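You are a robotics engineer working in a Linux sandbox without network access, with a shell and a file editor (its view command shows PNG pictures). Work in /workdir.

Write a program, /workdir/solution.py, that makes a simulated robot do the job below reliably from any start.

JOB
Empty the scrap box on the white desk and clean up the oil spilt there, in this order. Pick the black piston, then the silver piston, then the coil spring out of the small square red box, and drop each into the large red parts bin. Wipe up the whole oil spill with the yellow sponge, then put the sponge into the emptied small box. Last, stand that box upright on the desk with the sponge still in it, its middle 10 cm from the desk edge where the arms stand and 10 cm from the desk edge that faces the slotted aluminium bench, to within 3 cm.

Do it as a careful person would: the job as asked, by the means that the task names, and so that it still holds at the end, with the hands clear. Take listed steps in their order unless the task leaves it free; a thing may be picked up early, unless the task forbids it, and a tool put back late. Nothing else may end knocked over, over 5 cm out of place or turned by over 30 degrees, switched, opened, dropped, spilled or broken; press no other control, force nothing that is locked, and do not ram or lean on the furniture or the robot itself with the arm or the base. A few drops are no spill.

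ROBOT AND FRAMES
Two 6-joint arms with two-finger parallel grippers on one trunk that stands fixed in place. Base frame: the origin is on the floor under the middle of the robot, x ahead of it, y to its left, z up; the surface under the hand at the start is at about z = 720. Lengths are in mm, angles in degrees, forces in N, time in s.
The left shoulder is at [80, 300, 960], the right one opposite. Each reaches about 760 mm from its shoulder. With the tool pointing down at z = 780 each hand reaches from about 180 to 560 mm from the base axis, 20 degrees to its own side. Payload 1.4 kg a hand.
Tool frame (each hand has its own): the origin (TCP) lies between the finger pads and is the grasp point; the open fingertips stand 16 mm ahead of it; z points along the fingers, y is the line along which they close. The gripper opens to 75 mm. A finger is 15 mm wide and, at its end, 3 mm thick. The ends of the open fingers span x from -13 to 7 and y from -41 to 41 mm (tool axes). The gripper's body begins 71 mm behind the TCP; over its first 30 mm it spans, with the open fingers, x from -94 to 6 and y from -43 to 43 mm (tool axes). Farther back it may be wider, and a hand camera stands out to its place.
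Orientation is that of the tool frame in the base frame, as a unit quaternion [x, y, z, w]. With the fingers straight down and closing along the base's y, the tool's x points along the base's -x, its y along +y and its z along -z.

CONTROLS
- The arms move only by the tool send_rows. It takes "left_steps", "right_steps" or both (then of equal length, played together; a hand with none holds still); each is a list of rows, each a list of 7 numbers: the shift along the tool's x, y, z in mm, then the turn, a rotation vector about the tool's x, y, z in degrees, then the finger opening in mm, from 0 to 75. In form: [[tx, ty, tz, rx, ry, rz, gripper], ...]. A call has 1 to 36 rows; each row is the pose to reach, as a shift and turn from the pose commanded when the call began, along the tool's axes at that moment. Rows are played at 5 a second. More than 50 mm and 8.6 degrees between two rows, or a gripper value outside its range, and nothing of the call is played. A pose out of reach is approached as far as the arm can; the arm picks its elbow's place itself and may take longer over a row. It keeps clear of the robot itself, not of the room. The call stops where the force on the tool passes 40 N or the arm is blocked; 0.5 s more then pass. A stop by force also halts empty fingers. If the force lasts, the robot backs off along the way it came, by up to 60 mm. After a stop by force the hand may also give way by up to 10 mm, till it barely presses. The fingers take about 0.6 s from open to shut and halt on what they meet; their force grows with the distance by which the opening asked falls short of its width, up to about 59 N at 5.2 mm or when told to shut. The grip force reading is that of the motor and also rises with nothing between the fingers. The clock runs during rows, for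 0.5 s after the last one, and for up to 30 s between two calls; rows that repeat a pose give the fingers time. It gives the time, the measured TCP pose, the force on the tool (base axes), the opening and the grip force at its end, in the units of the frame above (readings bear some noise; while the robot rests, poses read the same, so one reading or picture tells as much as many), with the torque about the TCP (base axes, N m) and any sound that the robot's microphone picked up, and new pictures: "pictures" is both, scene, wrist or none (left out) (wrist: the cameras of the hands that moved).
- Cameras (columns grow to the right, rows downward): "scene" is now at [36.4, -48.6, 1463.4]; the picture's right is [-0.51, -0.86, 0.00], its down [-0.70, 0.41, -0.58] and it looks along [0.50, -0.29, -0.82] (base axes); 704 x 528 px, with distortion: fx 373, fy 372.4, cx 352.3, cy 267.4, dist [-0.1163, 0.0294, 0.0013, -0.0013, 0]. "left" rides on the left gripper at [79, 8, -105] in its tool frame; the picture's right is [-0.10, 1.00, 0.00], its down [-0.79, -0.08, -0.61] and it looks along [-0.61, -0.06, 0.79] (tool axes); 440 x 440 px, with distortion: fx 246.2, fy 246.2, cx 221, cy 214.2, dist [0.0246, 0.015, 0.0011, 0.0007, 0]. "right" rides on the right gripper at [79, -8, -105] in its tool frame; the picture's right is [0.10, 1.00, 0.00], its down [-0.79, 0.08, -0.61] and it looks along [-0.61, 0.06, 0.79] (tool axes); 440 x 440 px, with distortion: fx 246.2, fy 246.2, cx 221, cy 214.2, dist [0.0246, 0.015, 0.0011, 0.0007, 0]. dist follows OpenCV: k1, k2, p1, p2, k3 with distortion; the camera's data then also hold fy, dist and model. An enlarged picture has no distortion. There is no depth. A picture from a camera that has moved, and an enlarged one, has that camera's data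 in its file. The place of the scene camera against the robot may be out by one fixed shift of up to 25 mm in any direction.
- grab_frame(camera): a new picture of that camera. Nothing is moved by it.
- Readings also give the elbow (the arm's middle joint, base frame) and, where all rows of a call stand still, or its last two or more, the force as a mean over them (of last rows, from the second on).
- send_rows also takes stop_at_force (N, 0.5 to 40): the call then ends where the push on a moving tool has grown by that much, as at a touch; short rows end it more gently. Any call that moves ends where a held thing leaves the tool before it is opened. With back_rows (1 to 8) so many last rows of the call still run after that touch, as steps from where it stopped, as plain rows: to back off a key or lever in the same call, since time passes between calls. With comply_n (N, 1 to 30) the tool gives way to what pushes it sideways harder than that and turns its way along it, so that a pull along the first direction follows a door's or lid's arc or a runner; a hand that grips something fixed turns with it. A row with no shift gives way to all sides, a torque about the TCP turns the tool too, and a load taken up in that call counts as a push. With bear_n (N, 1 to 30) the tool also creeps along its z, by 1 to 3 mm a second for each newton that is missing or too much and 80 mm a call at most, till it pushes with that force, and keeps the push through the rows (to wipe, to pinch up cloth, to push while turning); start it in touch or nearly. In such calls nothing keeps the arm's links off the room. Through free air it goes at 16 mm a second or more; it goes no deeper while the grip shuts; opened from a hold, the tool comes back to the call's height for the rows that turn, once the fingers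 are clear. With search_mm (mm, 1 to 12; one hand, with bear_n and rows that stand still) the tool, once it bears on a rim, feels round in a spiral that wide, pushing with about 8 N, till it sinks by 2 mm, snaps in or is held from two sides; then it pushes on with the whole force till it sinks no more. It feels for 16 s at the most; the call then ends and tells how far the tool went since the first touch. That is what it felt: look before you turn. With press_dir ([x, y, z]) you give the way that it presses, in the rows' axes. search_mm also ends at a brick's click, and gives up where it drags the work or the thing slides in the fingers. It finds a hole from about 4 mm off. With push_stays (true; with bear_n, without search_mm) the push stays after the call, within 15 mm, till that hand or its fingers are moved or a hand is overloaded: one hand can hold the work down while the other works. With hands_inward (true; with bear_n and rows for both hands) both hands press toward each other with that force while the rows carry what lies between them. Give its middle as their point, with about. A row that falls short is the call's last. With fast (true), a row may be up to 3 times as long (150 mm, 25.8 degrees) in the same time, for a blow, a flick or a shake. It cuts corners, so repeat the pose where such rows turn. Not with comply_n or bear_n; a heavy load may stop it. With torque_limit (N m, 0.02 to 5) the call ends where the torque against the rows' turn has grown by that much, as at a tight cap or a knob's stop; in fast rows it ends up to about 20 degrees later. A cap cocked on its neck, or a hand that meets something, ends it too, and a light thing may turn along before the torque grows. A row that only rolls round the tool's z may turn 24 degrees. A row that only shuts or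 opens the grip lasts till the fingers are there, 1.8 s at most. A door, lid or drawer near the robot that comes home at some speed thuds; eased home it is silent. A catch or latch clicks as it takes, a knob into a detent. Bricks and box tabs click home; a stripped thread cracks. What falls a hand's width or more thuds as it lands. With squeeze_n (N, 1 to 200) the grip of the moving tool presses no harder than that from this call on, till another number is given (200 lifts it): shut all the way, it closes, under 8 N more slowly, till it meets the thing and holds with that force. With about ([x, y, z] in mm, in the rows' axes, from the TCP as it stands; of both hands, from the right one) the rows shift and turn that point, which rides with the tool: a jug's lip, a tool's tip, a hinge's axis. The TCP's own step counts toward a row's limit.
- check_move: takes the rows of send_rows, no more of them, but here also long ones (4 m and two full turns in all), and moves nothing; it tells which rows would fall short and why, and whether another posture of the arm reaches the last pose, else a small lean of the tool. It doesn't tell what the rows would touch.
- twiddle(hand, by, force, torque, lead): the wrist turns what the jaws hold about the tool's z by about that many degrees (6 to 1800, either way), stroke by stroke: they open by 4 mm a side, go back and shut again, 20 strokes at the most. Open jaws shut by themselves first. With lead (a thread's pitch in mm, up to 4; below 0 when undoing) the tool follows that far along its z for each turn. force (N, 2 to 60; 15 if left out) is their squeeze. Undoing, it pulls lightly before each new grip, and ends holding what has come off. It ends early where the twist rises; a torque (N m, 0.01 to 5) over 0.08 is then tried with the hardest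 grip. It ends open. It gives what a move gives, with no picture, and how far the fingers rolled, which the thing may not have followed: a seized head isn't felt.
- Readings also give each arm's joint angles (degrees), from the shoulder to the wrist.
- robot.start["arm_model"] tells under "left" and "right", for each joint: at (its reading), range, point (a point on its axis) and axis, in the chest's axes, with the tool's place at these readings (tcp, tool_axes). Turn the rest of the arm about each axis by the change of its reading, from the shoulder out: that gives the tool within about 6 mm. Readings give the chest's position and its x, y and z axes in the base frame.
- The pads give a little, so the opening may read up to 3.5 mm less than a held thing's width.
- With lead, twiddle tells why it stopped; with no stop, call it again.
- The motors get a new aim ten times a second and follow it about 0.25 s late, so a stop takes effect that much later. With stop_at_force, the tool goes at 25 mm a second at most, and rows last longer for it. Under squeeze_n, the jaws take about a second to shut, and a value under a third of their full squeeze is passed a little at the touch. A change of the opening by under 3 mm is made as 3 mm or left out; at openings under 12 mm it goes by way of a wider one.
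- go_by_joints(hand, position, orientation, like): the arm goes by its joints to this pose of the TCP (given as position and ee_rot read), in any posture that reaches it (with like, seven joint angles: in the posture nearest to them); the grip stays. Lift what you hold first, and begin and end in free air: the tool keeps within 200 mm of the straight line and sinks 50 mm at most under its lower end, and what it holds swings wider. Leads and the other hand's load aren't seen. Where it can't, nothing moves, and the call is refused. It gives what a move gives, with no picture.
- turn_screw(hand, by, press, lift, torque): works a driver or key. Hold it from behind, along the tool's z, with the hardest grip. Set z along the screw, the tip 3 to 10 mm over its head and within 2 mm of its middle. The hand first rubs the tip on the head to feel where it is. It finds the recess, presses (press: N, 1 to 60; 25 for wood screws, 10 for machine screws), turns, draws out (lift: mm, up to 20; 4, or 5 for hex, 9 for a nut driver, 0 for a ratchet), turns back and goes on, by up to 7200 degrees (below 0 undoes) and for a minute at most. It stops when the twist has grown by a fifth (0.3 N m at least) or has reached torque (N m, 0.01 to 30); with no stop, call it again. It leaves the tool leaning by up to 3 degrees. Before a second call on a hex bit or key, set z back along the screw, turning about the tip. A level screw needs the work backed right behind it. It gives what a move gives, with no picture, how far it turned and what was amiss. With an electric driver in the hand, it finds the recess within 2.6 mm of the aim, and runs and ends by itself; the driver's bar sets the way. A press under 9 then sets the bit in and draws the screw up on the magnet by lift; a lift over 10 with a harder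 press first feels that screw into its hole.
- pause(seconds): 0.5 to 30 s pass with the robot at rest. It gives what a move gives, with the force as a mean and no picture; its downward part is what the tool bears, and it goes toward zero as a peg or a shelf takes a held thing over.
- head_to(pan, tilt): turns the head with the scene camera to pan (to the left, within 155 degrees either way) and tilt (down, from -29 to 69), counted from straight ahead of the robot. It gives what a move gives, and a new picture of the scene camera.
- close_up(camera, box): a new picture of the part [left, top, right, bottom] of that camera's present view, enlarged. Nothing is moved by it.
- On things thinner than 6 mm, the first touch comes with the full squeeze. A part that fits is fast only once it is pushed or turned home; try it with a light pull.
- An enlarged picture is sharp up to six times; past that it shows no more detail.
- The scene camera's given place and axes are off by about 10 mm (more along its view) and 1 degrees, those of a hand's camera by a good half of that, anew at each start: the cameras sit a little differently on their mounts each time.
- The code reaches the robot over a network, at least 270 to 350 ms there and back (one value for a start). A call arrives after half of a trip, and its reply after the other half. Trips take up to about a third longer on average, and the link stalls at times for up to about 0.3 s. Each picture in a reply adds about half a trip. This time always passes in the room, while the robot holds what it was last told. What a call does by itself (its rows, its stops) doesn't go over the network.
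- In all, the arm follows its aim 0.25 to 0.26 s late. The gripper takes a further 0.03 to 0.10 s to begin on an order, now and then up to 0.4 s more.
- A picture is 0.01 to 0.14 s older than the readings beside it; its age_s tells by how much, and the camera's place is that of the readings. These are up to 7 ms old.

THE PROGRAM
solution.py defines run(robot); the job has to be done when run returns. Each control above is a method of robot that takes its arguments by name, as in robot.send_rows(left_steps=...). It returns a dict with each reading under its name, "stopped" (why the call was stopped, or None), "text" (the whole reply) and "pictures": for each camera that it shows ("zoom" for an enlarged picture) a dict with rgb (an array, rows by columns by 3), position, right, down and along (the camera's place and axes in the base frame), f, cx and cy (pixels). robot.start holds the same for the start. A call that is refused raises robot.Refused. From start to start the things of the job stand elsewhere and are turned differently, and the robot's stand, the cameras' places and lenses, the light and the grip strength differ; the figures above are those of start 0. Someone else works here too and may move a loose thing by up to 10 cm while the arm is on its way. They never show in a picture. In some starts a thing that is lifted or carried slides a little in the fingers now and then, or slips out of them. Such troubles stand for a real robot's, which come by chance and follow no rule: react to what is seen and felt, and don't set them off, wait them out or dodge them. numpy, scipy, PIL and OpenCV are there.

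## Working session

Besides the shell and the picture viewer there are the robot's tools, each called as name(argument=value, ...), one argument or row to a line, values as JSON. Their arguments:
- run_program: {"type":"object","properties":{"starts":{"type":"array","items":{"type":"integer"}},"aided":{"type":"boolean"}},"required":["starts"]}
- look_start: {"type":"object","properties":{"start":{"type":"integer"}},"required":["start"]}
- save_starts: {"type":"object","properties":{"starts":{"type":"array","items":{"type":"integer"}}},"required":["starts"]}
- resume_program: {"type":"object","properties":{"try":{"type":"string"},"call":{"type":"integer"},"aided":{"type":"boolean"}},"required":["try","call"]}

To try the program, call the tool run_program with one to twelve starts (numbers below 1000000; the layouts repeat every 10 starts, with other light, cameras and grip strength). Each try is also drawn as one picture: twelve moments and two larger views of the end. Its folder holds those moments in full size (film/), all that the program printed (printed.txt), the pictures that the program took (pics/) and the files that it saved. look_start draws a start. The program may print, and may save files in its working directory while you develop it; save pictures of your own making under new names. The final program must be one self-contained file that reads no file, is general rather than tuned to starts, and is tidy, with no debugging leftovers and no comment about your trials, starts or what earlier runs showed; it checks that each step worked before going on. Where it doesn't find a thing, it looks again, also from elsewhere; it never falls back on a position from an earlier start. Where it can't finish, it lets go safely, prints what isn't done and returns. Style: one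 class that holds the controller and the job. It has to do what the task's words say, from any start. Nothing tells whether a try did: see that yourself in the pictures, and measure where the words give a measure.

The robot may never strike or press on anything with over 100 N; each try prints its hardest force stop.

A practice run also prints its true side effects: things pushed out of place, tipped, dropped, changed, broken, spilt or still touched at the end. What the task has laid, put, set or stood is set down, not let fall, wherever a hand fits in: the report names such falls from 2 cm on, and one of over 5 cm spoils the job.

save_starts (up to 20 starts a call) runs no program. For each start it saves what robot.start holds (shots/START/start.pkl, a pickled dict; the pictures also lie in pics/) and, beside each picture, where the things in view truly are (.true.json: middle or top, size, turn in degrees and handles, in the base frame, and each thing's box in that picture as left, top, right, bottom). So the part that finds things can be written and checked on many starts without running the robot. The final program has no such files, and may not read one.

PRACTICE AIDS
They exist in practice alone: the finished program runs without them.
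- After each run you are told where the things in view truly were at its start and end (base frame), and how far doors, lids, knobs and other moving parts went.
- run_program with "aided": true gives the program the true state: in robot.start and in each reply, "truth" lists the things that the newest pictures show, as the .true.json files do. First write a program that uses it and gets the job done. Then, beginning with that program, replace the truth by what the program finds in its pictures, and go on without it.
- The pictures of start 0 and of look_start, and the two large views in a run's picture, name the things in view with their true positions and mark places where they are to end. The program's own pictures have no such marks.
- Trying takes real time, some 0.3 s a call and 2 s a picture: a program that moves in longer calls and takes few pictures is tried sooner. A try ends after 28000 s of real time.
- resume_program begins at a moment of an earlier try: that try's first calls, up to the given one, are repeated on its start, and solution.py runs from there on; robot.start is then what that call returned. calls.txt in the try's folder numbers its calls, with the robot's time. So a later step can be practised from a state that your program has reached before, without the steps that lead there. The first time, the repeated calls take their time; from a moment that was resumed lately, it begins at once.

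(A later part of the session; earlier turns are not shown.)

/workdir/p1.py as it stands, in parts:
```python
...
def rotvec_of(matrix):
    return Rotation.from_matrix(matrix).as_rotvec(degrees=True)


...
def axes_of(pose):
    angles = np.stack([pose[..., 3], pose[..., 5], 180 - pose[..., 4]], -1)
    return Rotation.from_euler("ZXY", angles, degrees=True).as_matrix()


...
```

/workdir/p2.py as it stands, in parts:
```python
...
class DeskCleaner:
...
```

run_program(
  starts=[114,120,121,122,123,124,125,126,127,128,129,134],
  aided=true,
)

```text
start 114: the program ran to its end; ended at 457 s after 172 calls; force stops 0; side effects: none; picture: runs/023_start114/film.png
truly, at the start (base frame, mm): large piston middle [348.0, -223.0, 735.0], turned -173.0 degrees; parts bin middle [622.0, -133.0, 784.0], turned -141.0 degrees; small piston middle [319.0, -260.0, 735.0], turned -173.0 degrees; coil spring middle [352.0, -256.0, 732.0], turned -173.0 degrees; sponge middle [320.0, -170.0, 731.0]; reject box middle [334.0, -241.0, 740.0], turned -173.0 degrees; white desk top [520.0, -150.0, 720.0], turned 180.0 degrees; wide-bore barrel middle [436.0, 614.0, 816.0], turned 42.0 degrees; cap pusher middle [655.0, 417.0, 840.0], slid to 0.0 (shut 0.0, open 74.0); barrel tray middle [380.0, 670.0, 805.0], turned 180.0 degrees; network cable middle [536.0, -78.0, 727.0]
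truly, at the end (base frame, mm): large piston middle [708.0, -181.0, 732.0], turned -102.0 degrees; parts bin middle [622.0, -133.0, 784.0], turned -141.0 degrees; small piston middle [654.0, -168.0, 731.0], turned 166.0 degrees; coil spring middle [655.0, -147.0, 733.0], turned 82.0 degrees; sponge middle [362.0, -69.0, 735.0]; reject box middle [362.0, -68.0, 740.0], turned -172.0 degrees; white desk top [520.0, -150.0, 720.0], turned 180.0 degrees; space bar middle [551.0, -520.0, 744.0], slid to -0.0 (shut 0.0, open 2.0); sticky note middle [475.0, -659.0, 744.0], turned -89.0 degrees; laptop middle [569.0, -545.0, 736.0], turned -93.0 degrees; wide-bore barrel middle [436.0, 614.0, 816.0], turned 42.0 degrees; escape key middle [654.0, -404.0, 744.0], slid to -0.0 (shut 0.0, open 2.0); cap pusher middle [655.0, 417.0, 840.0], slid to 0.0 (shut 0.0, open 74.0); enter key middle [584.0, -650.0, 744.0], slid to -0.0 (shut 0.0, open 2.0); barrel tray middle [380.0, 670.0, 805.0], turned 180.0 degrees
truly, parts that move: cap pusher slides from 0 (shut) to 74 (open) mm: 0 at the start, 0 to 0 on the way, 0 at the end; space bar slides from 0 (shut) to 2 (open) mm: -0 at the start, -0 to -0 on the way, -0 at the end; enter key slides from 0 (shut) to 2 (open) mm: -0 at the start, -0 to -0 on the way, -0 at the end; escape key slides from 0 (shut) to 2 (open) mm: -0 at the start, -0 to -0 on the way, -0 at the end; laptop lid turns from 0 (shut) to 130 (open) degrees: 112 at the start, 112 to 112 on the way, 112 at the end
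The job is done.

start 120: the program ran to its end; ended at 370 s after 147 calls; force stops 0; side effects: none; picture: runs/023_start120/film.png
truly, at the start (base frame, mm): large piston middle [439.0, -233.0, 735.0], turned 163.0 degrees; parts bin middle [630.0, -118.0, 784.0], turned 93.0 degrees; small piston middle [398.0, -255.0, 735.0], turned 163.0 degrees; coil spring middle [429.0, -265.0, 732.0], turned 163.0 degrees; sponge middle [320.0, -170.0, 731.0]; reject box middle [419.0, -244.0, 740.0], turned 163.0 degrees; white desk top [520.0, -150.0, 720.0], turned -180.0 degrees; space bar middle [551.0, -520.0, 744.0], slid to -0.0 (shut 0.0, open 2.0); network cable middle [535.0, -78.0, 727.0]; hex bolt middle [612.0, -143.0, 729.0], turned 102.0 degrees; escape key middle [654.0, -403.0, 744.0], slid to -0.0 (shut 0.0, open 2.0); hex bolt middle [655.0, -141.0, 729.0], turned -32.0 degrees; laptop middle [569.0, -545.0, 736.0], turned -93.0 degrees; hex bolt middle [652.0, -91.0, 730.0], turned 35.0 degrees; hex bolt middle [696.0, -139.0, 729.0], turned -166.0 degrees; barrel tray middle [380.0, 670.0, 805.0], turned -180.0 degrees
truly, at the end (base frame, mm): parts bin middle [632.0, -117.0, 783.0], turned 94.0 degrees; small piston middle [662.0, -111.0, 730.0], turned 101.0 degrees; coil spring middle [640.0, -110.0, 732.0], turned 178.0 degrees; sponge middle [364.0, -72.0, 735.0]; reject box middle [364.0, -70.0, 740.0], turned 156.0 degrees; white desk top [520.0, -150.0, 720.0], turned -180.0 degrees; cap pusher middle [655.0, 417.0, 840.0], slid to 0.0 (shut 0.0, open 74.0); wide-bore barrel middle [436.0, 614.0, 816.0], turned 42.0 degrees; space bar middle [551.0, -520.0, 744.0], slid to -0.0 (shut 0.0, open 2.0); sticky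 note middle [476.0, -659.0, 744.0], turned -89.0 degrees; barrel tray middle [380.0, 670.0, 805.0], turned -180.0 degrees; laptop middle [569.0, -545.0, 736.0], turned -93.0 degrees; large piston middle [788.0, 268.0, 828.0], turned -180.0 degrees; small piston middle [788.0, 242.0, 828.0], turned -180.0 degrees; escape key middle [654.0, -403.0, 744.0], slid to -0.0 (shut 0.0, open 2.0); large piston middle [814.0, 268.0, 828.0], turned -180.0 degrees
truly, parts that move: space bar slides from 0 (shut) to 2 (open) mm: -0 at the start, -0 to -0 on the way, -0 at the end; escape key slides from 0 (shut) to 2 (open) mm: -0 at the start, -0 to -0 on the way, -0 at the end; air shut-off valve turns from 0 (shut) to 90 (open) degrees: 90 at the start, 90 to 90 on the way, 90 at the end; cap pusher slides from 0 (shut) to 74 (open) mm: 0 at the start, 0 to 0 on the way, 0 at the end; enter key slides from 0 (shut) to 2 (open) mm: -0 at the start, -0 to -0 on the way, -0 at the end
The job is done.

start 121: the program ran to its end; ended at 342 s after 142 calls; force stops 0; side effects: none; picture: runs/023_start121/film.png
truly, at the start (base frame, mm): large piston middle [332.0, -252.0, 735.0], turned 77.0 degrees; parts bin middle [645.0, -135.0, 782.0], turned 74.0 degrees; small piston middle [307.0, -213.0, 735.0], turned 77.0 degrees; coil spring middle [300.0, -245.0, 732.0], turned 77.0 degrees; sponge middle [320.0, -120.0, 731.0]; reject box middle [320.0, -233.0, 740.0], turned 77.0 degrees; white desk top [520.0, -100.0, 720.0], turned 180.0 degrees; space bar middle [551.0, -470.0, 744.0], slid to -0.0 (shut 0.0, open 2.0)
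truly, at the end (base frame, mm): large piston middle [699.0, -161.0, 731.0], turned -2.0 degrees; parts bin middle [645.0, -135.0, 782.0], turned 74.0 degrees; small piston middle [710.0, -140.0, 737.0], turned 78.0 degrees; coil spring middle [685.0, -140.0, 732.0], turned 157.0 degrees; sponge middle [359.0, -12.0, 735.0]; reject box middle [361.0, -10.0, 740.0], turned 72.0 degrees; white desk top [520.0, -100.0, 720.0], turned 180.0 degrees; space bar middle [551.0, -470.0, 744.0], slid to -0.0 (shut 0.0, open 2.0); sticky note middle [475.0, -609.0, 744.0], turned -89.0 degrees; laptop middle [569.0, -495.0, 736.0], turned -93.0 degrees; enter key middle [584.0, -600.0, 744.0], slid to -0.0 (shut 0.0, open 2.0); escape key middle [654.0, -354.0, 744.0], slid to -0.0 (shut 0.0, open 2.0); cap pusher middle [655.0, 467.0, 840.0], slid to 0.0 (shut 0.0, open 74.0)
truly, parts that move: space bar slides from 0 (shut) to 2 (open) mm: -0 at the start, -0 to -0 on the way, -0 at the end; enter key slides from 0 (shut) to 2 (open) mm: -0 at the start, -0 to -0 on the way, -0 at the end; escape key slides from 0 (shut) to 2 (open) mm: -0 at the start, -0 to -0 on the way, -0 at the end; cap pusher slides from 0 (shut) to 74 (open) mm: 0 at the start, 0 to 0 on the way, 0 at the end; laptop lid turns from 0 (shut) to 130 (open) degrees: 112 at the start, 112 to 112 on the way, 112 at the end
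The job is done.

start 122: the program ran to its end; ended at 426 s after 169 calls; force stops 0; side effects: none; picture: runs/023_start122/film.png
truly, at the start (base frame, mm): large piston middle [436.0, -215.0, 735.0], turned -144.0 degrees; parts bin middle [640.0, -61.0, 783.0], turned 22.0 degrees; small piston middle [429.0, -261.0, 735.0], turned -144.0 degrees; coil spring middle [456.0, -241.0, 732.0], turned -144.0 degrees; sponge middle [370.0, -170.0, 731.0]; reject box middle [433.0, -237.0, 740.0], turned -144.0 degrees; white desk top [570.0, -150.0, 720.0], turned 180.0 degrees; barrel tray middle [430.0, 670.0, 805.0], turned 180.0 degrees; hex bolt middle [639.0, 5.0, 729.0], turned -128.0 degrees; large piston middle [838.0, 268.0, 828.0], turned 180.0 degrees; small piston middle [838.0, 242.0, 828.0], turned 180.0 degrees; network cable middle [587.0, -77.0, 727.0]
truly, at the end (base frame, mm): large piston middle [668.0, -17.0, 732.0], turned 8.0 degrees; parts bin middle [640.0, -61.0, 783.0], turned 22.0 degrees; small piston middle [710.0, -131.0, 731.0], turned 39.0 degrees; sponge middle [413.0, -68.0, 735.0]; reject box middle [411.0, -68.0, 740.0], turned -144.0 degrees; white desk top [570.0, -150.0, 720.0], turned 180.0 degrees; cap pusher middle [705.0, 417.0, 840.0], slid to 0.0 (shut 0.0, open 74.0); space bar middle [601.0, -520.0, 744.0], slid to -0.0 (shut 0.0, open 2.0); sticky note middle [525.0, -659.0, 744.0], turned -89.0 degrees; hex bolt middle [639.0, 5.0, 728.0], turned -128.0 degrees; laptop middle [619.0, -545.0, 736.0], turned -93.0 degrees; large piston middle [838.0, 268.0, 828.0], turned 180.0 degrees; small piston middle [838.0, 242.0, 828.0], turned 180.0 degrees
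truly, parts that move: space bar slides from 0 (shut) to 2 (open) mm: -0 at the start, -0 to -0 on the way, -0 at the end; escape key slides from 0 (shut) to 2 (open) mm: -0 at the start, -0 to -0 on the way, -0 at the end; enter key slides from 0 (shut) to 2 (open) mm: -0 at the start, -0 to -0 on the way, -0 at the end; laptop lid turns from 0 (shut) to 130 (open) degrees: 112 at the start, 112 to 112 on the way, 112 at the end; cap pusher slides from 0 (shut) to 74 (open) mm: 0 at the start, 0 to 0 on the way, 0 at the end
The job is done.

start 123: the program ran to its end; ended at 411 s after 167 calls; force stops 0; side effects: none; picture: runs/023_start123/film.png
truly, at the start (base frame, mm): large piston middle [509.0, -269.0, 735.0], turned -102.0 degrees; parts bin middle [762.0, -130.0, 782.0], turned 14.0 degrees; small piston middle [534.0, -308.0, 735.0], turned -102.0 degrees; coil spring middle [541.0, -276.0, 732.0], turned -102.0 degrees; sponge middle [420.0, -220.0, 731.0]; reject box middle [521.0, -288.0, 740.0], turned -102.0 degrees; white desk top [620.0, -200.0, 720.0], turned -180.0 degrees; wide-bore barrel middle [424.0, 564.0, 816.0], turned 116.0 degrees; narrow-bore barrel middle [480.0, 564.0, 816.0], turned 79.0 degrees; wide-bore barrel middle [536.0, 564.0, 816.0], turned 42.0 degrees; air shut-off valve middle [203.0, 545.0, 911.0], turned to 90.0 degrees (shut 0.0, open 90.0); network cable middle [636.0, -128.0, 727.0]; narrow-bore barrel middle [480.0, 620.0, 816.0], turned -32.0 degrees; barrel tray middle [480.0, 620.0, 805.0], turned -180.0 degrees; wide-bore barrel middle [536.0, 620.0, 816.0], turned -69.0 degrees; pressure knob middle [140.0, 545.0, 920.0], turned to 180.0 degrees (shut 0.0, open 240.0)
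truly, at the end (base frame, mm): parts bin middle [762.0, -130.0, 782.0], turned 14.0 degrees; sponge middle [464.0, -120.0, 735.0]; reject box middle [464.0, -121.0, 740.0], turned -82.0 degrees; white desk top [620.0, -200.0, 720.0], turned -180.0 degrees; wide-bore barrel middle [424.0, 564.0, 816.0], turned 116.0 degrees; narrow-bore barrel middle [480.0, 564.0, 816.0], turned 79.0 degrees; wide-bore barrel middle [536.0, 564.0, 816.0], turned 42.0 degrees; wide-bore barrel middle [424.0, 620.0, 816.0], turned 5.0 degrees; narrow-bore barrel middle [480.0, 620.0, 816.0], turned -32.0 degrees; barrel tray middle [480.0, 620.0, 805.0], turned -180.0 degrees; wide-bore barrel middle [536.0, 620.0, 816.0], turned -69.0 degrees; cap pusher middle [755.0, 367.0, 840.0], slid to 0.0 (shut 0.0, open 74.0); wide-bore barrel middle [536.0, 676.0, 816.0], turned -180.0 degrees; space bar middle [651.0, -570.0, 744.0], slid to -0.0 (shut 0.0, open 2.0)
truly, parts that move: air shut-off valve turns from 0 (shut) to 90 (open) degrees: 90 at the start, 90 to 90 on the way, 90 at the end; pressure knob turns from 0 (shut) to 240 (open) degrees: 180 at the start, 180 to 180 on the way, 180 at the end; cap pusher slides from 0 (shut) to 74 (open) mm: 0 at the start, 0 to 0 on the way, 0 at the end; space bar slides from 0 (shut) to 2 (open) mm: -0 at the start, -0 to -0 on the way, -0 at the end; escape key slides from 0 (shut) to 2 (open) mm: -0 at the start, -0 to -0 on the way, -0 at the end; enter key slides from 0 (shut) to 2 (open) mm: -0 at the start, -0 to -0 on the way, -0 at the end
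The job is done.

start 124: the program ran to its end; ended at 367 s after 148 calls; force stops 0; side effects: none; picture: runs/023_start124/film.png
truly, at the start (base frame, mm): large piston middle [348.0, -223.0, 735.0], turned -173.0 degrees; parts bin middle [622.0, -133.0, 784.0], turned -141.0 degrees; small piston middle [319.0, -260.0, 735.0], turned -173.0 degrees; coil spring middle [352.0, -256.0, 732.0], turned -173.0 degrees; sponge middle [320.0, -170.0, 731.0]; reject box middle [334.0, -241.0, 740.0], turned -173.0 degrees; white desk top [520.0, -150.0, 720.0], turned 180.0 degrees; wide-bore barrel middle [436.0, 614.0, 816.0], turned 42.0 degrees; cap pusher middle [655.0, 417.0, 840.0], slid to 0.0 (shut 0.0, open 74.0); barrel tray middle [380.0, 670.0, 805.0], turned 180.0 degrees; network cable middle [536.0, -78.0, 727.0]
truly, at the end (base frame, mm): large piston middle [671.0, -151.0, 732.0], turned 31.0 degrees; parts bin middle [622.0, -133.0, 784.0], turned -141.0 degrees; small piston middle [638.0, -138.0, 732.0], turned -172.0 degrees; sponge middle [359.0, -65.0, 735.0]; reject box middle [358.0, -64.0, 740.0], turned -172.0 degrees; white desk top [520.0, -150.0, 720.0], turned 180.0 degrees; space bar middle [551.0, -520.0, 744.0], slid to -0.0 (shut 0.0, open 2.0); sticky note middle [475.0, -659.0, 744.0], turned -89.0 degrees; laptop middle [569.0, -545.0, 736.0], turned -93.0 degrees; wide-bore barrel middle [436.0, 614.0, 816.0], turned 42.0 degrees; escape key middle [654.0, -404.0, 744.0], slid to -0.0 (shut 0.0, open 2.0); cap pusher middle [655.0, 417.0, 840.0], slid to 0.0 (shut 0.0, open 74.0); enter key middle [584.0, -650.0, 744.0], slid to -0.0 (shut 0.0, open 2.0); barrel tray middle [380.0, 670.0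, 805.0], turned 180.0 degrees
truly, parts that move: cap pusher slides from 0 (shut) to 74 (open) mm: 0 at the start, 0 to 0 on the way, 0 at the end; space bar slides from 0 (shut) to 2 (open) mm: -0 at the start, -0 to -0 on the way, -0 at the end; escape key slides from 0 (shut) to 2 (open) mm: -0 at the start, -0 to -0 on the way, -0 at the end; enter key slides from 0 (shut) to 2 (open) mm: -0 at the start, -0 to -0 on the way, -0 at the end; laptop lid turns from 0 (shut) to 130 (open) degrees: 112 at the start, 112 to 112 on the way, 112 at the end
The job is done.

start 125: the program ran to its end; ended at 407 s after 158 calls; force stops 0; side effects: none; picture: runs/023_start125/film.png
truly, at the start (base frame, mm): large piston middle [484.0, -317.0, 735.0], turned 98.0 degrees; parts bin middle [757.0, -109.0, 782.0], turned 166.0 degrees; sponge middle [420.0, -220.0, 731.0]; reject box middle [466.0, -303.0, 740.0], turned 98.0 degrees; white desk top [620.0, -200.0, 720.0], turned -180.0 degrees; wide-bore barrel middle [424.0, 564.0, 816.0], turned 116.0 degrees; narrow-bore barrel middle [480.0, 564.0, 816.0], turned 79.0 degrees; wide-bore barrel middle [536.0, 564.0, 816.0], turned 42.0 degrees; barrel tray middle [480.0, 620.0, 805.0], turned -180.0 degrees; cap pusher middle [755.0, 367.0, 840.0], slid to 0.0 (shut 0.0, open 74.0); sticky note middle [576.0, -709.0, 744.0], turned -89.0 degrees
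truly, at the end (base frame, mm): parts bin middle [757.0, -109.0, 782.0], turned 166.0 degrees; coil spring middle [817.0, -108.0, 732.0], turned 121.0 degrees; sponge middle [452.0, -114.0, 735.0]; reject box middle [453.0, -116.0, 740.0], turned 101.0 degrees; white desk top [620.0, -200.0, 720.0], turned -180.0 degrees; wide-bore barrel middle [424.0, 564.0, 816.0], turned 116.0 degrees; narrow-bore barrel middle [480.0, 564.0, 816.0], turned 79.0 degrees; wide-bore barrel middle [536.0, 564.0, 816.0], turned 42.0 degrees; wide-bore barrel middle [424.0, 620.0, 816.0], turned 5.0 degrees; narrow-bore barrel middle [480.0, 620.0, 816.0], turned -32.0 degrees; barrel tray middle [480.0, 620.0, 805.0], turned -180.0 degrees; wide-bore barrel middle [536.0, 620.0, 816.0], turned -69.0 degrees; cap pusher middle [755.0, 367.0, 840.0], slid to 0.0 (shut 0.0, open 74.0); wide-bore barrel middle [424.0, 676.0, 816.0], turned -106.0 degrees; narrow-bore barrel middle [480.0, 676.0, 816.0], turned -143.0 degrees; wide-bore barrel middle [536.0, 676.0, 816.0], turned -180.0 degrees
truly, parts that move: cap pusher slides from 0 (shut) to 74 (open) mm: 0 at the start, 0 to 0 on the way, 0 at the end; space bar slides from 0 (shut) to 2 (open) mm: -0 at the start, -0 to -0 on the way, -0 at the end; escape key slides from 0 (shut) to 2 (open) mm: -0 at the start, -0 to -0 on the way, -0 at the end; enter key slides from 0 (shut) to 2 (open) mm: -0 at the start, -0 to -0 on the way, -0 at the end
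The job is done.

start 126: the program ran to its end; ended at 348 s after 143 calls; force stops 0; side effects: none; picture: runs/023_start126/film.png
truly, at the start (base frame, mm): large piston middle [488.0, -324.0, 735.0], turned 127.0 degrees; parts bin middle [693.0, -255.0, 782.0], turned 1.0 degrees; small piston middle [442.0, -317.0, 735.0], turned 126.0 degrees; coil spring middle [462.0, -344.0, 732.0], turned 126.0 degrees; sponge middle [370.0, -220.0, 731.0]; reject box middle [466.0, -321.0, 740.0], turned 127.0 degrees; white desk top [570.0, -200.0, 720.0], turned -180.0 degrees; wide-bore barrel middle [374.0, 564.0, 816.0], turned 116.0 degrees; narrow-bore barrel middle [430.0, 564.0, 816.0], turned 79.0 degrees; wide-bore barrel middle [486.0, 564.0, 816.0], turned 42.0 degrees; narrow-bore barrel middle [430.0, 620.0, 816.0], turned -32.0 degrees; barrel tray middle [430.0, 620.0, 805.0], turned -180.0 degrees; wide-bore barrel middle [486.0, 620.0, 816.0], turned -69.0 degrees; cap pusher middle [705.0, 367.0, 840.0], slid to 0.0 (shut 0.0, open 74.0)
truly, at the end (base frame, mm): large piston middle [740.0, -320.0, 731.0], turned -21.0 degrees; parts bin middle [693.0, -255.0, 782.0], turned 1.0 degrees; sponge middle [406.0, -107.0, 735.0]; reject box middle [407.0, -109.0, 740.0], turned 119.0 degrees; white desk top [570.0, -200.0, 720.0], turned -180.0 degrees; wide-bore barrel middle [374.0, 564.0, 816.0], turned 116.0 degrees; narrow-bore barrel middle [430.0, 564.0, 816.0], turned 79.0 degrees; wide-bore barrel middle [486.0, 564.0, 816.0], turned 42.0 degrees; space bar middle [601.0, -570.0, 744.0], slid to -0.0 (shut 0.0, open 2.0); narrow-bore barrel middle [430.0, 620.0, 816.0], turned -32.0 degrees; barrel tray middle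 [430.0, 620.0, 805.0], turned -180.0 degrees; sticky note middle [526.0, -709.0, 744.0], turned -89.0 degrees; wide-bore barrel middle [486.0, 620.0, 816.0], turned -69.0 degrees; laptop middle [619.0, -595.0, 736.0], turned -93.0 degrees; cap pusher middle [705.0, 367.0, 840.0], slid to 0.0 (shut 0.0, open 74.0)
truly, parts that move: cap pusher slides from 0 (shut) to 74 (open) mm: 0 at the start, 0 to 0 on the way, 0 at the end; space bar slides from 0 (shut) to 2 (open) mm: -0 at the start, -0 to -0 on the way, -0 at the end; escape key slides from 0 (shut) to 2 (open) mm: -0 at the start, -0 to -0 on the way, -0 at the end; enter key slides from 0 (shut) to 2 (open) mm: -0 at the start, -0 to -0 on the way, -0 at the end; laptop lid turns from 0 (shut) to 130 (open) degrees: 112 at the start, 112 to 112 on the way, 112 at the end
The job is done.

start 127: the program ran to its end; ended at 361 s after 147 calls; force stops 0; side effects: none; picture: runs/023_start127/film.png
truly, at the start (base frame, mm): large piston middle [326.0, -243.0, 735.0], turned 74.0 degrees; parts bin middle [654.0, -112.0, 782.0], turned -8.0 degrees; small piston middle [303.0, -202.0, 735.0], turned 74.0 degrees; coil spring middle [294.0, -234.0, 732.0], turned 74.0 degrees; sponge middle [320.0, -120.0, 731.0]; reject box middle [315.0, -223.0, 740.0], turned 74.0 degrees; white desk top [520.0, -100.0, 720.0], turned 180.0 degrees; wide-bore barrel middle [324.0, 664.0, 816.0], turned 116.0 degrees; narrow-bore barrel middle [380.0, 664.0, 816.0], turned 79.0 degrees; cap pusher middle [655.0, 467.0, 840.0], slid to 0.0 (shut 0.0, open 74.0); space bar middle [551.0, -470.0, 744.0], slid to -0.0 (shut 0.0, open 2.0); wide-bore barrel middle [436.0, 664.0, 816.0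], turned 42.0 degrees
truly, at the end (base frame, mm): parts bin middle [654.0, -112.0, 782.0], turned -8.0 degrees; sponge middle [357.0, -13.0, 735.0]; reject box middle [357.0, -15.0, 740.0], turned 76.0 degrees; white desk top [520.0, -100.0, 720.0], turned 180.0 degrees; space bar middle [551.0, -470.0, 744.0], slid to -0.0 (shut 0.0, open 2.0); sticky note middle [475.0, -609.0, 744.0], turned -89.0 degrees; laptop middle [569.0, -495.0, 736.0], turned -93.0 degrees; enter key middle [584.0, -600.0, 744.0], slid to -0.0 (shut 0.0, open 2.0); escape key middle [654.0, -354.0, 744.0], slid to -0.0 (shut 0.0, open 2.0); wide-bore barrel middle [324.0, 664.0, 816.0], turned 116.0 degrees; narrow-bore barrel middle [380.0, 664.0, 816.0], turned 79.0 degrees; cap pusher middle [655.0, 467.0, 840.0], slid to 0.0 (shut 0.0, open 74.0); wide-bore barrel middle [436.0, 664.0, 816.0], turned 42.0 degrees
truly, parts that move: cap pusher slides from 0 (shut) to 74 (open) mm: 0 at the start, 0 to 0 on the way, 0 at the end; space bar slides from 0 (shut) to 2 (open) mm: -0 at the start, -0 to -0 on the way, -0 at the end; enter key slides from 0 (shut) to 2 (open) mm: -0 at the start, -0 to -0 on the way, -0 at the end; escape key slides from 0 (shut) to 2 (open) mm: -0 at the start, -0 to -0 on the way, -0 at the end; laptop lid turns from 0 (shut) to 130 (open) degrees: 112 at the start, 112 to 112 on the way, 112 at the end
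The job is done.

start 128: the program ran to its end; ended at 373 s after 151 calls; force stops 0; side effects: none; picture: runs/023_start128/film.png
truly, at the start (base frame, mm): large piston middle [445.0, -304.0, 735.0], turned 81.0 degrees; parts bin middle [743.0, -130.0, 782.0], turned 147.0 degrees; small piston middle [418.0, -266.0, 735.0], turned 81.0 degrees; coil spring middle [413.0, -299.0, 732.0], turned 81.0 degrees; sponge middle [420.0, -170.0, 731.0]; reject box middle [432.0, -286.0, 740.0], turned 81.0 degrees; white desk top [620.0, -150.0, 720.0], turned -180.0 degrees; wide-bore barrel middle [536.0, 614.0, 816.0], turned 42.0 degrees; air shut-off valve middle [203.0, 595.0, 911.0], turned to 90.0 degrees (shut 0.0, open 90.0); space bar middle [651.0, -520.0, 744.0], slid to -0.0 (shut 0.0, open 2.0); network cable middle [636.0, -78.0, 727.0]; barrel tray middle [480.0, 670.0, 805.0], turned -180.0 degrees; escape key middle [754.0, -403.0, 744.0], slid to -0.0 (shut 0.0, open 2.0); laptop middle [669.0, -545.0, 736.0], turned -93.0 degrees; sticky note middle [576.0, -659.0, 744.0], turned -89.0 degrees
truly, at the end (base frame, mm): parts bin middle [743.0, -130.0, 782.0], turned 147.0 degrees; sponge middle [463.0, -74.0, 735.0]; reject box middle [462.0, -72.0, 740.0], turned 73.0 degrees; white desk top [620.0, -150.0, 720.0], turned -180.0 degrees; wide-bore barrel middle [536.0, 614.0, 816.0], turned 42.0 degrees; cap pusher middle [755.0, 417.0, 840.0], slid to 0.0 (shut 0.0, open 74.0); barrel tray middle [480.0, 670.0, 805.0], turned -180.0 degrees; space bar middle [651.0, -520.0, 744.0], slid to -0.0 (shut 0.0, open 2.0); sticky note middle [576.0, -659.0, 744.0], turned -89.0 degrees
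truly, parts that move: air shut-off valve turns from 0 (shut) to 90 (open) degrees: 90 at the start, 90 to 90 on the way, 90 at the end; space bar slides from 0 (shut) to 2 (open) mm: -0 at the start, -0 to -0 on the way, -0 at the end; escape key slides from 0 (shut) to 2 (open) mm: -0 at the start, -0 to -0 on the way, -0 at the end; cap pusher slides from 0 (shut) to 74 (open) mm: 0 at the start, 0 to 0 on the way, 0 at the end; enter key slides from 0 (shut) to 2 (open) mm: -0 at the start, -0 to -0 on the way, -0 at the end; laptop lid turns from 0 (shut) to 130 (open) degrees: 112 at the start, 112 to 112 on the way, 112 at the end
The job is done.

start 129: the program ran to its end; ended at 364 s after 160 calls; force stops 0; side effects: none; picture: runs/023_start129/film.png
truly, at the start (base frame, mm): large piston middle [310.0, -360.0, 735.0], turned -41.0 degrees; parts bin middle [635.0, -175.0, 782.0], turned 139.0 degrees; small piston middle [357.0, -358.0, 735.0], turned -42.0 degrees; coil spring middle [332.0, -336.0, 732.0], turned -41.0 degrees; sponge middle [320.0, -220.0, 731.0]; reject box middle [333.0, -359.0, 740.0], turned -41.0 degrees; white desk top [520.0, -200.0, 720.0], turned -180.0 degrees; wide-bore barrel middle [324.0, 564.0, 816.0], turned 116.0 degrees; wide-bore barrel middle [436.0, 564.0, 816.0], turned 42.0 degrees; cap pusher middle [655.0, 367.0, 840.0], slid to 0.0 (shut 0.0, open 74.0); wide-bore barrel middle [324.0, 620.0, 816.0], turned 5.0 degrees; narrow-bore barrel middle [380.0, 620.0, 816.0], turned -32.0 degrees; barrel tray middle [380.0, 620.0, 805.0], turned -180.0 degrees
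truly, at the end (base frame, mm): parts bin middle [635.0, -175.0, 782.0], turned 139.0 degrees; sponge middle [320.0, -220.0, 731.0]; reject box middle [333.0, -358.0, 740.0], turned -42.0 degrees; white desk top [520.0, -200.0, 720.0], turned -180.0 degrees; space bar middle [551.0, -570.0, 744.0], slid to -0.0 (shut 0.0, open 2.0); wide-bore barrel middle [324.0, 564.0, 816.0], turned 116.0 degrees; narrow-bore barrel middle [380.0, 564.0, 816.0], turned 79.0 degrees; laptop middle [569.0, -595.0, 736.0], turned -93.0 degrees; sticky note middle [476.0, -709.0, 744.0], turned -89.0 degrees; wide-bore barrel middle [436.0, 564.0, 816.0], turned 42.0 degrees; cap pusher middle [655.0, 367.0, 840.0], slid to 0.0 (shut 0.0, open 74.0); network cable middle [536.0, -128.0, 727.0]; narrow-bore barrel middle [380.0, 620.0, 816.0], turned -32.0 degrees; barrel tray middle [380.0, 620.0, 805.0], turned -180.0 degrees
truly, parts that move: cap pusher slides from 0 (shut) to 74 (open) mm: 0 at the start, 0 to 0 on the way, 0 at the end; space bar slides from 0 (shut) to 2 (open) mm: -0 at the start, -0 to -0 on the way, -0 at the end; escape key slides from 0 (shut) to 2 (open) mm: -0 at the start, -0 to -0 on the way, -0 at the end
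Stopped, as the oil doesn't come off. Not done: wipe up the oil; put the sponge into the small box; stand the small box at the desk's corner.

start 134: the program ran to its end; ended at 350 s after 138 calls; force stops 0; side effects: none; picture: runs/023_start134/film.png
truly, at the start (base frame, mm): large piston middle [348.0, -223.0, 735.0], turned -173.0 degrees; parts bin middle [622.0, -133.0, 784.0], turned -141.0 degrees; small piston middle [319.0, -260.0, 735.0], turned -173.0 degrees; coil spring middle [352.0, -256.0, 732.0], turned -173.0 degrees; sponge middle [320.0, -170.0, 731.0]; reject box middle [334.0, -241.0, 740.0], turned -173.0 degrees; white desk top [520.0, -150.0, 720.0], turned -180.0 degrees; wide-bore barrel middle [324.0, 614.0, 816.0], turned 116.0 degrees; narrow-bore barrel middle [380.0, 614.0, 816.0], turned 79.0 degrees; wide-bore barrel middle [436.0, 614.0, 816.0], turned 42.0 degrees; cap pusher middle [655.0, 417.0, 840.0], slid to 0.0 (shut 0.0, open 74.0); space bar middle [551.0, -520.0, 744.0], slid to -0.0 (shut 0.0, open 2.0); wide-bore barrel middle [324.0, 670.0, 816.0], turned 5.0 degrees; narrow-bore barrel middle [380.0, 670.0, 816.0], turned -32.0 degrees; barrel tray middle [380.0, 670.0, 805.0], turned -180.0 degrees
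truly, at the end (base frame, mm): large piston middle [683.0, -205.0, 732.0], turned 126.0 degrees; parts bin middle [622.0, -133.0, 784.0], turned -141.0 degrees; small piston middle [633.0, -101.0, 735.0], turned 48.0 degrees; coil spring middle [665.0, -96.0, 734.0], turned -132.0 degrees; sponge middle [356.0, -70.0, 735.0]; reject box middle [356.0, -67.0, 740.0], turned -172.0 degrees; white desk top [520.0, -150.0, 720.0], turned -180.0 degrees; space bar middle [551.0, -520.0, 744.0], slid to -0.0 (shut 0.0, open 2.0); sticky note middle [476.0, -659.0, 744.0], turned -89.0 degrees; laptop middle [569.0, -545.0, 736.0], turned -93.0 degrees; wide-bore barrel middle [324.0, 614.0, 816.0], turned 116.0 degrees; narrow-bore barrel middle [380.0, 614.0, 816.0], turned 79.0 degrees; wide-bore barrel middle [436.0, 614.0, 816.0], turned 42.0 degrees; escape key middle [654.0, -403.0, 744.0], slid to -0.0 (shut 0.0, open 2.0); cap pusher middle [655.0, 417.0, 840.0], slid to 0.0 (shut 0.0, open 74.0); enter key middle [585.0, -649.0, 744.0], slid to -0.0 (shut 0.0, open 2.0)
truly, parts that move: cap pusher slides from 0 (shut) to 74 (open) mm: 0 at the start, 0 to 0 on the way, 0 at the end; space bar slides from 0 (shut) to 2 (open) mm: -0 at the start, -0 to -0 on the way, -0 at the end; escape key slides from 0 (shut) to 2 (open) mm: -0 at the start, -0 to -0 on the way, -0 at the end; enter key slides from 0 (shut) to 2 (open) mm: -0 at the start, -0 to -0 on the way, -0 at the end
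The job is done.
```

```bash
cd /workdir && python3 summ.py runs/023_start*; n=$(grep -n "look_for_oil" runs/023_start129/log.txt | head -1 | cut -d: -f1); sed -n "$n,$((n+50))p" runs/023_start129/log.txt | cut -c1-200
```

```text
023_start114 172 P D - P D - P D - MOVED#90:box[ 2. -4.  0.] S STOP#95:left STOP#96:left STOP#97:left STOP#98:left STOP#101:left W W W sits L B down
023_start120 147 P D - P D - P D - STOP#95:left S W sits L B down
023_start121 142 P D - P D - P D - S W sits L B down
023_start122 169 P D - P D - P D - B down STOP#114:left S W sits L B down
023_start123 167 P D - P D - P D - S MOVED#130:box[-10. -15.   0.] W sits L B down
023_start124 148 P D - P D - P D - MOVED#102:box[ 1. -4.  0.] S W sits L B down
023_start125 158 P D - P D - P D - S W sits L B down
023_start126 143 P D - P D - P D - S W sits L B down
023_start127 147 P D - P D - P D - STOP#98:left S W sits L B down
023_start128 151 MOVED#27:silver piston[ 28. -13.   0.] P D - P D - P D - STOP#102:left S STOP#110:left STOP#114:left W sits L B down
023_start129 160 P D - P D - P D - S!#94 S!#101 S!#108 S!#115 S!#122 S!#129 S!#136 S!#143 S!#150 S!#157
023_start134 138 P D - P D - MOVED#70:box[6. 0. 0.] P D - S W sits L B down
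look_for_oil() -> 1.06
box_near_oil() -> False
  #86 send_rows[2] t=201.6 p=[300.3, -418.9, 957.1] F=[2.9, -0.2, 0.9] w=52.4/0.0 
  #87 send_rows[15] t=205.5 p=[316.1, -221.5, 795.3] F=[0.3, -1.8, 2.5] w=52.4/0.0 
 move to [ 317.1 -220.4  798.4    1.8   24.     0. ] err [-1.  -1.1 -1.7 -0.  -0.6 -0. ] True
  #88 close_up right [135, 11, 345, 221]
fit_block -> [ 319.7 -210.6  724.1  183. ]
locate_sponge(<view>, <(440, 440)>) -> [ 319.7 -210.6  724.1  183. ]
sight_sponge() -> [ 319.7 -210.6  724.1  183. ]
  #89 send_rows[8] t=208.7 p=[314.7, -209.6, 802.1] F=[0.7, 0.1, -3.1] w=52.4/0.0 
 move to [ 313.9 -210.9  802.5    3.    24.     0. ] err [ 0.8  1.3  1.  -0.   0.3  0.2] True
  #90 close_up right [129, 2, 342, 215]
fit_block -> [ 320.6 -209.4  723.6  183.1]
locate_sponge(<view>, <(440, 440)>) -> [ 320.6 -209.4  723.6  183.1]
sight_sponge() -> [ 320.6 -209.4  723.6  183.1]
  #91 send_rows[9] t=212.3 p=[313.5, -211.1, 767.4] F=[0.0, 0.9, 3.5] w=52.4/0.1 
 move to [ 314.8 -209.7  769.1    3.1   24.     0. ] err [-1.3 -1.4 -0.3 -0.1 -0.1 -0.2] True
  #92 close_up right [120, 30, 361, 271]
fit_block -> [ 320.7 -211.7  723.   183. ]
locate_sponge(<view>, <(440, 440)>) -> [ 320.7 -211.7  723.   183. ]
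sight_sponge() -> [ 320.7 -211.7  723.   183. ]
home_in([ 317.1 -220.4  743.4    1.8   24.     0. ], [ 323.  -220.2  720.   181.8], fn, ([ 0.  0. 55.  0.  0.  0.], [ 0.  0. 22.  0.  0.  0.])) -> [ 314.9 -212.   746.5    3.    24.     0. ]
  #93 send_rows[9] t=214.3 p=[313.2, -211.2, 765.7] F=[0.2, 0.9, 2.3] w=52.4/0.0 
 move to [ 314.9 -212.   746.5    3.    24.     0. ] err [-1.7  0.8 20.6 -0.  -0.1 -0.3] True
settle([ 314.9 -212.   746.5    3.    24.     0. ]) -> False
  #94 send_rows[10] t=217.1 p=[310.9, -209.7, 836.1] F=[0.8, -0.5, -2.8] w=52.4/0.0 
 move to [ 313.2 -211.2  817.1    3.    23.9   -0.3] err [-2.3  1.5 20.4  0.6 -0.6 -0.2] True
pick_sponge() -> False
  #95 send_rows[15] t=221.0 p=[298.2, -418.3, 977.2] F=[-2.5, 2.9, -2.0] w=52.4/0.0 
 move to [ 300. -420.  960.  -25.   15.    0.] err [-1.8  1.7 18.6  0.3 -0.8 -0.6] True
  #96 close_up scene [153, 128, 581, 449]
fit_block -> [ 646.6 -182.7  720.   -42.7]
fit_block -> [ 334.8 -360.4  720.    46.9]
sponge_in_box(<view>) -> False
fit_block -> [ 323.  -220.2  720.   181.8]
locate_sponge(<view>, <(525, 704)>) -> [ 323.  -220.2  720.   181.8]
survey() -> <view>
  #97 close_up scene [291, 249, 418, 345]
look_for_oil() -> 1.06
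box_near_oil() -> False
  #98 send_rows[2] t=224.2 p=[298.3, -418.4, 977.4] F=[-2.3, 1.3, -2.7] w=52.4/0.1 
  #99 send_rows[15] t=228.1 p=[313.0, -219.7, 815.2] F=[-0.1, -1.3, 1.9] w=52.4/0.0 
 move to [ 317.1 -220.4  798.4    1.8   24.     0. ] err [-4.1  0.7 18.2  0.2 -0.8 -0.1] True
  #100 send_rows[8] t=230.5 p=[310.8, -222.5, 812.2] F=[-0.5, 0.7, 2.5] w=52.4/0.1 
 move to [ 317.1 -220.4  798.4    1.8   24.     0. ] err [-6.3 -2.1 15.2  0.3 -1.1 -0.6] True
settle([ 317.1 -220.4  798.4    1.8   24.     0. ]) -> False
home_in([ 317.1 -220.4  743.4    1.8   24.     0. ], [ 323.  -220.2  720.   181.8], fn, ([ 0.  0. 55.  0.  0.  0.], [ 0.  0. 22.  0.  0.  0.])) -> None
  #101 send_rows[10] t=233.4 p=[306.1, -224.0, 876.7] F=[0.6, 0.1, -2.6] w=52.4/0.2 
 move to [ 310.8 -222.5  863.6    2.2   22.9   -0.6] err [-4.7 -1.5 14.5  0.2 -1.3 -0.4] True
pick_sponge() -> False
  #102 send_rows[14] t=237.1 p=[295.8, -421.0, 970.4] F=[-1.5, 1.9, -2.3] w=52.4/0.0 
```

```bash
cd /workdir && sed -n 88,97p runs/023_start129/calls.txt | cut -c1-400; grep -n "STOPPED" runs/023_start129/log.txt; cat runs/023_start129/printed.txt
```

```text
88 205.8 s close_up
89 208.7 s send_rows
90 209.0 s close_up
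91 212.3 s send_rows
92 212.6 s close_up
93 214.3 s send_rows
94 217.1 s send_rows
95 221.0 s send_rows
96 221.3 s close_up
97 222.5 s close_up
Stopped, as the oil doesn't come off. Not done: wipe up the oil; put the sponge into the small box; stand the small box at the desk's corner.
```

```bash
cd /workdir && cat > solution.py <<'E'
def run(robot):
    print(robot.start["text"]); print({k: v for k, v in robot.start.items() if k not in ("text", "pictures", "arm_model", "truth")})
    for rows in ([[8*0.41*i/3, 0, 8*0.91*i/3*1.0, 0, 0, 0, 52] for i in range(1, 10)], [[-8*0.41*i/3, 0, 8*0.91*i/3*1.0, 0, 0, 0, 52] for i in range(1, 10)]):
        print(robot.check_move(right_steps=rows)["text"])
    r = robot.send_rows(right_steps=[[8*0.41*i/3, 0, 8*0.91*i/3*1.0, 0, 0, 0, 52] for i in range(1, 10)])
    print(r["text"])
E
```

```text
(no output)
```

resume_program(
  try="023_start129",
  call=93,
)

```text
start 129: the program ran to its end; ended at 218 s after 3 calls; force stops 0; side effects: none; picture: runs/024_start129/film.png
truly, at the start (base frame, mm): large piston middle [310.0, -360.0, 735.0], turned -41.0 degrees; parts bin middle [635.0, -175.0, 782.0], turned 139.0 degrees; small piston middle [357.0, -358.0, 735.0], turned -42.0 degrees; coil spring middle [332.0, -336.0, 732.0], turned -41.0 degrees; sponge middle [320.0, -220.0, 731.0]; reject box middle [333.0, -359.0, 740.0], turned -41.0 degrees; white desk top [520.0, -200.0, 720.0], turned -180.0 degrees; wide-bore barrel middle [324.0, 564.0, 816.0], turned 116.0 degrees; wide-bore barrel middle [436.0, 564.0, 816.0], turned 42.0 degrees; cap pusher middle [655.0, 367.0, 840.0], slid to 0.0 (shut 0.0, open 74.0); wide-bore barrel middle [324.0, 620.0, 816.0], turned 5.0 degrees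; narrow-bore barrel middle [380.0, 620.0, 816.0], turned -32.0 degrees; barrel tray middle [380.0, 620.0, 805.0], turned -180.0 degrees
truly, at the end (base frame, mm): parts bin middle [635.0, -175.0, 782.0], turned 139.0 degrees; sponge middle [320.0, -220.0, 731.0]; reject box middle [333.0, -358.0, 740.0], turned -42.0 degrees; white desk top [520.0, -200.0, 720.0], turned -180.0 degrees; network cable middle [536.0, -128.0, 727.0]; wide-bore barrel middle [324.0, 564.0, 816.0], turned 116.0 degrees; narrow-bore barrel middle [380.0, 564.0, 816.0], turned 79.0 degrees; wide-bore barrel middle [436.0, 564.0, 816.0], turned 42.0 degrees; cap pusher middle [655.0, 367.0, 840.0], slid to 0.0 (shut 0.0, open 74.0); narrow-bore barrel middle [380.0, 620.0, 816.0], turned -32.0 degrees; barrel tray middle [380.0, 620.0, 805.0], turned -180.0 degrees
truly, parts that move: cap pusher slides from 0 (shut) to 74 (open) mm: 0 at the start, 0 to 0 on the way, 0 at the end; space bar slides from 0 (shut) to 2 (open) mm: -0 at the start, -0 to -0 on the way, -0 at the end; escape key slides from 0 (shut) to 2 (open) mm: -0 at the start, -0 to -0 on the way, -0 at the end
_position: [313.0, -211.2, 765.8]
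right_ee_rot: [-0.029, 0.97, -0.012, 0.242]
right_ft_force: [0.0, 1.2, 2.3]
right_wrist_torque: [-0.02, -0.01, -0.04]
right_grip_width: 52.4
right_grip_force: 0.0
right_joint angles: [23.5, 12.0, 0.0, 151.8, -9.7, 101.2, 17.5]
right_elbow: [129.1, -270.1, 1217.9]
right hand out of reach, approached as far as the arm can: row 2 (row 2: the arm would meet the robot's body; short by 4.0 mm and 0.0 degrees)
right joints allow a turn about the tool's z of: [100.0, -140.0]
chest position: [0.1, -0.0, 959.9]
chest axes: [[1.0, 0.0, 0.0], [0.0, 1.0, 0.0], [0.0, 0.0, 1.0]]
head pan, tilt: [-19.9, 57.0]
{'stopped': None, 't': 214.3, 'left_position': [298.8, 243.9, 1034.1], 'left_ee_rot': [0.0, 1.0, -0.004, 0.003], 'left_ft_force': [-0.2, 0.1, 0.5], 'left_wrist_torque': [0.01, -0.02, -0.02], 'left_grip_width': 75.0, 'left_grip_force': 0.1, 'left_joint angles': [11.0, 4.3, 0.0, 87.7, 87.6, 89.6, 11.0], 'left_elbow': [98.9, 292.0, 1223.1], 'right_position': [313.0, -211.2, 765.8], 'right_ee_rot': [-0.029, 0.97, -0.012, 0.242], 'right_ft_force': [0.0, 1.2, 2.3], 'right_wrist_torque': [-0.02, -0.01, -0.04], 'right_grip_width': 52.4, 'right_grip_force': 0.0, 'right_joint angles': [23.5, 12.0, 0.0, 151.8, -9.7, 101.2, 17.5], 'right_elbow': [129.1, -270.1, 1217.9], 'right hand out of reach, approached as far as the arm can': "row 2 (row 2: the arm would meet the robot's body; short by 4.0 mm and 0.0 degrees)", "right joints allow a turn about the tool's z of": [100.0, -140.0], 'chest position': [0.1, -0.0, 959.9], 'chest axes': [[1.0, 0.0, 0.0], [0.0, 1.0, 0.0], [0.0, 0.0, 1.0]], 'head pan, tilt': [-19.9, 57.0]}
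every row is in reach
every row is in reach
t: 217.6
left_position: [298.8, 243.9, 1034.1]
left_ee_rot: [0.0, 1.0, -0.004, 0.003]
left_ft_force: [-0.6, -1.0, 0.1]
left_wrist_torque: [-0.04, 0.04, -0.02]
left_grip_width: 75.0
left_grip_force: 0.1
left_joint angles: [11.0, 4.3, 0.0, 87.7, 87.6, 89.6, 11.0]
left_elbow: [98.9, 292.0, 1223.1]
right_position: [314.4, -210.7, 743.4]
right_ee_rot: [-0.03, 0.97, -0.011, 0.242]
right_ft_force: [-1.1, 0.4, 4.3]
right_wrist_torque: [0.05, 0.11, -0.04]
right_grip_width: 52.2
right_grip_force: 0.2
right_joint angles: [23.5, 18.7, 0.0, 152.4, -17.0, 101.2, 17.3]
right_elbow: [156.0, -257.9, 1210.0]
right joints allow a turn about the tool's z of: [100.0, -140.0]
chest position: [-0.0, -0.0, 959.9]
chest axes: [[1.0, 0.0, 0.0001], [0.0, 1.0, 0.0], [-0.0001, 0.0, 1.0]]
head pan, tilt: [-19.9, 57.0]
```

```bash
cd /workdir && cat > tmp/probe.py <<'E'

def run(robot):
    import re, pickle
    job = DeskCleaner(robot)
    out = []
    first = True
    for y, z, pitch, yaw in product((0, -100, -170, -230, -300, -380, -480), (740, 820, 930), (8, 24, 36), (-45, 0, 45)):
        xs = np.r_[440, 400 - np.arange(35) * 7.0]
        poses = np.array([[x, y, z, yaw, pitch, 0] for x in xs])
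        rows = np.c_[(poses[:, :3] - job.position) @ job.axes, rotvec_of(job.axes.T @ axes_of(poses)), np.full(36, 50)]
        try:
            r = robot.check_move(right_steps=rows.tolist())
        except robot.Refused as e:
            print(e); continue
        if first: print(r); first = False
        out.append((poses, r["text"]))
    pickle.dump(out, open("probe.pkl", "wb"))
E
cat p1.py p2.py tmp/probe.py > solution.py
```

```text
(no output)
```

run_program(
  starts=[0],
  aided=true,
)

```text
start 0: the program ran to its end; ended at 58 s after 189 calls; force stops 0; side effects: none; picture: runs/025_start0/film.png
truly, at the start (base frame, mm): large piston middle [439.0, -233.0, 735.0], turned 163.0 degrees; parts bin middle [630.0, -118.0, 784.0], turned 93.0 degrees; small piston middle [398.0, -255.0, 735.0], turned 163.0 degrees; coil spring middle [429.0, -265.0, 732.0], turned 163.0 degrees; sponge middle [320.0, -170.0, 731.0]; reject box middle [419.0, -244.0, 740.0], turned 163.0 degrees; white desk top [520.0, -150.0, 720.0], turned -180.0 degrees; cap pusher middle [655.0, 417.0, 840.0], slid to 0.0 (shut 0.0, open 74.0); space bar middle [551.0, -520.0, 744.0], slid to -0.0 (shut 0.0, open 2.0); network cable middle [535.0, -78.0, 727.0]; hex bolt middle [612.0, -143.0, 729.0], turned 102.0 degrees; hex bolt middle [609.0, -93.0, 730.0], turned 169.0 degrees; hex bolt middle [655.0, -141.0, 729.0], turned -32.0 degrees; laptop middle [569.0, -545.0, 736.0], turned -93.0 degrees; hex bolt middle [652.0, -91.0, 730.0], turned 35.0 degrees; hex bolt middle [696.0, -139.0, 729.0], turned -166.0 degrees
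truly, at the end (base frame, mm): large piston middle [439.0, -233.0, 735.0], turned 163.0 degrees; parts bin middle [630.0, -118.0, 784.0], turned 93.0 degrees; small piston middle [398.0, -255.0, 735.0], turned 163.0 degrees; coil spring middle [429.0, -265.0, 732.0], turned 163.0 degrees; sponge middle [320.0, -170.0, 731.0]; reject box middle [419.0, -244.0, 740.0], turned 163.0 degrees; white desk top [520.0, -150.0, 720.0], turned -180.0 degrees; cap pusher middle [655.0, 417.0, 840.0], slid to 0.0 (shut 0.0, open 74.0); space bar middle [551.0, -520.0, 744.0], slid to -0.0 (shut 0.0, open 2.0); network cable middle [535.0, -78.0, 727.0]; hex bolt middle [612.0, -143.0, 729.0], turned 102.0 degrees; hex bolt middle [609.0, -93.0, 730.0], turned 169.0 degrees; hex bolt middle [655.0, -141.0, 729.0], turned -32.0 degrees; laptop middle [569.0, -545.0, 736.0], turned -93.0 degrees; hex bolt middle [652.0, -91.0, 730.0], turned 35.0 degrees; hex bolt middle [696.0, -139.0, 729.0], turned -166.0 degrees
truly, parts that move: cap pusher slides from 0 (shut) to 74 (open) mm: 0 at the start, 0 to 0 on the way, 0 at the end; space bar slides from 0 (shut) to 2 (open) mm: -0 at the start, -0 to -0 on the way, -0 at the end
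he arm would meet the robot's body; short by 7.0 mm and 0.0 degrees; no clear posture reaches the last pose from here)", 'truth': [{'name': 'large piston', 'centre': [439.0, -233.0, 735.0], 'size': [20.0, 20.0, 22.0], 'yaw': 163.0, 'tilt': 0, 'foot_top_z': [724.0, 746.0]}, {'name': 'parts bin', 'centre': [630.0, -118.0, 784.0], 'size': [150.0, 235.0, 125.0], 'yaw': 93.0, 'tilt': 1, 'foot_top_z': [720.0, 848.0], 'handles': [[744.0, -112.0, 786.0]]}, {'name': 'small piston', 'centre': [398.0, -255.0, 735.0], 'size': [16.0, 16.0, 22.0], 'yaw': 163.0, 'tilt': 0, 'foot_top_z': [724.0, 746.0]}, {'name': 'coil spring', 'centre': [429.0, -265.0, 732.0], 'size': [15.0, 15.0, 16.0], 'yaw': 163.0, 'tilt': 0, 'foot_top_z': [724.0, 740.0]}, {'name': 'sponge', 'centre': [320.0, -170.0, 731.0], 'corners': [[289.0, -192.0, 732.0], [353.0, -189.0, 732.0], [351.0, -148.0, 732.0], [287.0, -151.0, 732.0]], 'top_z': 742.0}, {'name': 'reject box', 'centre': [419.0, -244.0, 740.0], 'size': [75.0, 75.0, 40.0], 'yaw': 163.0, 'tilt': 0, 'foot_top_z': [720.0, 760.0]}, {'name': 'white desk', 'top': [520.0, -150.0, 720.0], 'size': [440.0, 300.0], 'yaw': -180.0}, {'name': 'cap pusher', 'centre': [655.0, 417.0, 840.0], 'moves': 'slides', 'axis': [1.0, 0.0, 0.0], 'now': 0.0, 'shut_open': [0.0, 74.0]}, {'name': 'space bar', 'centre': [551.0, -520.0, 744.0], 'handles': [[551.0, -520.0, 745.0]], 'moves': 'slides', 'axis': [0.0, 0.0, -1.0], 'now': -0.0, 'shut_open': [0.0, 2.0]}, {'name': 'network cable', 'centre': [535.0, -78.0, 727.0], 'corners': [[563.0, -341.0, 733.0], [600.0, 194.0, 750.0], [600.0, 194.0, 750.0], [534.0, -310.0, 728.0]], 'top_z': 750.0}, {'name': 'hex bolt', 'centre': [612.0, -143.0, 729.0], 'size': [34.0, 12.0, 10.0], 'yaw': 102.0, 'tilt': 3, 'foot_top_z': [723.0, 735.0]}, {'name': 'hex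 bolt', 'centre': [609.0, -93.0, 730.0], 'size': [34.0, 12.0, 10.0], 'yaw': 169.0, 'tilt': 4, 'foot_top_z': [724.0, 736.0]}, {'name': 'hex bolt', 'centre': [655.0, -141.0, 729.0], 'size': [34.0, 12.0, 10.0], 'yaw': -32.0, 'tilt': 5, 'foot_top_z': [723.0, 735.0]}, {'name': 'laptop', 'centre': [569.0, -545.0, 736.0], 'size': [401.0, 258.0, 32.0], 'yaw': -93.0, 'tilt': 0, 'foot_top_z': [720.0, 752.0]}, {'name': 'hex bolt', 'centre': [652.0, -91.0, 730.0], 'size': [34.0, 12.0, 10.0], 'yaw': 35.0, 'tilt': 3, 'foot_top_z': [724.0, 736.0]}, {'name': 'hex bolt', 'centre': [696.0, -139.0, 729.0], 'size': [34.0, 12.0, 10.0], 'yaw': -166.0, 'tilt': 4, 'foot_top_z': [723.0, 735.0]}], 'pictures': {}}
```

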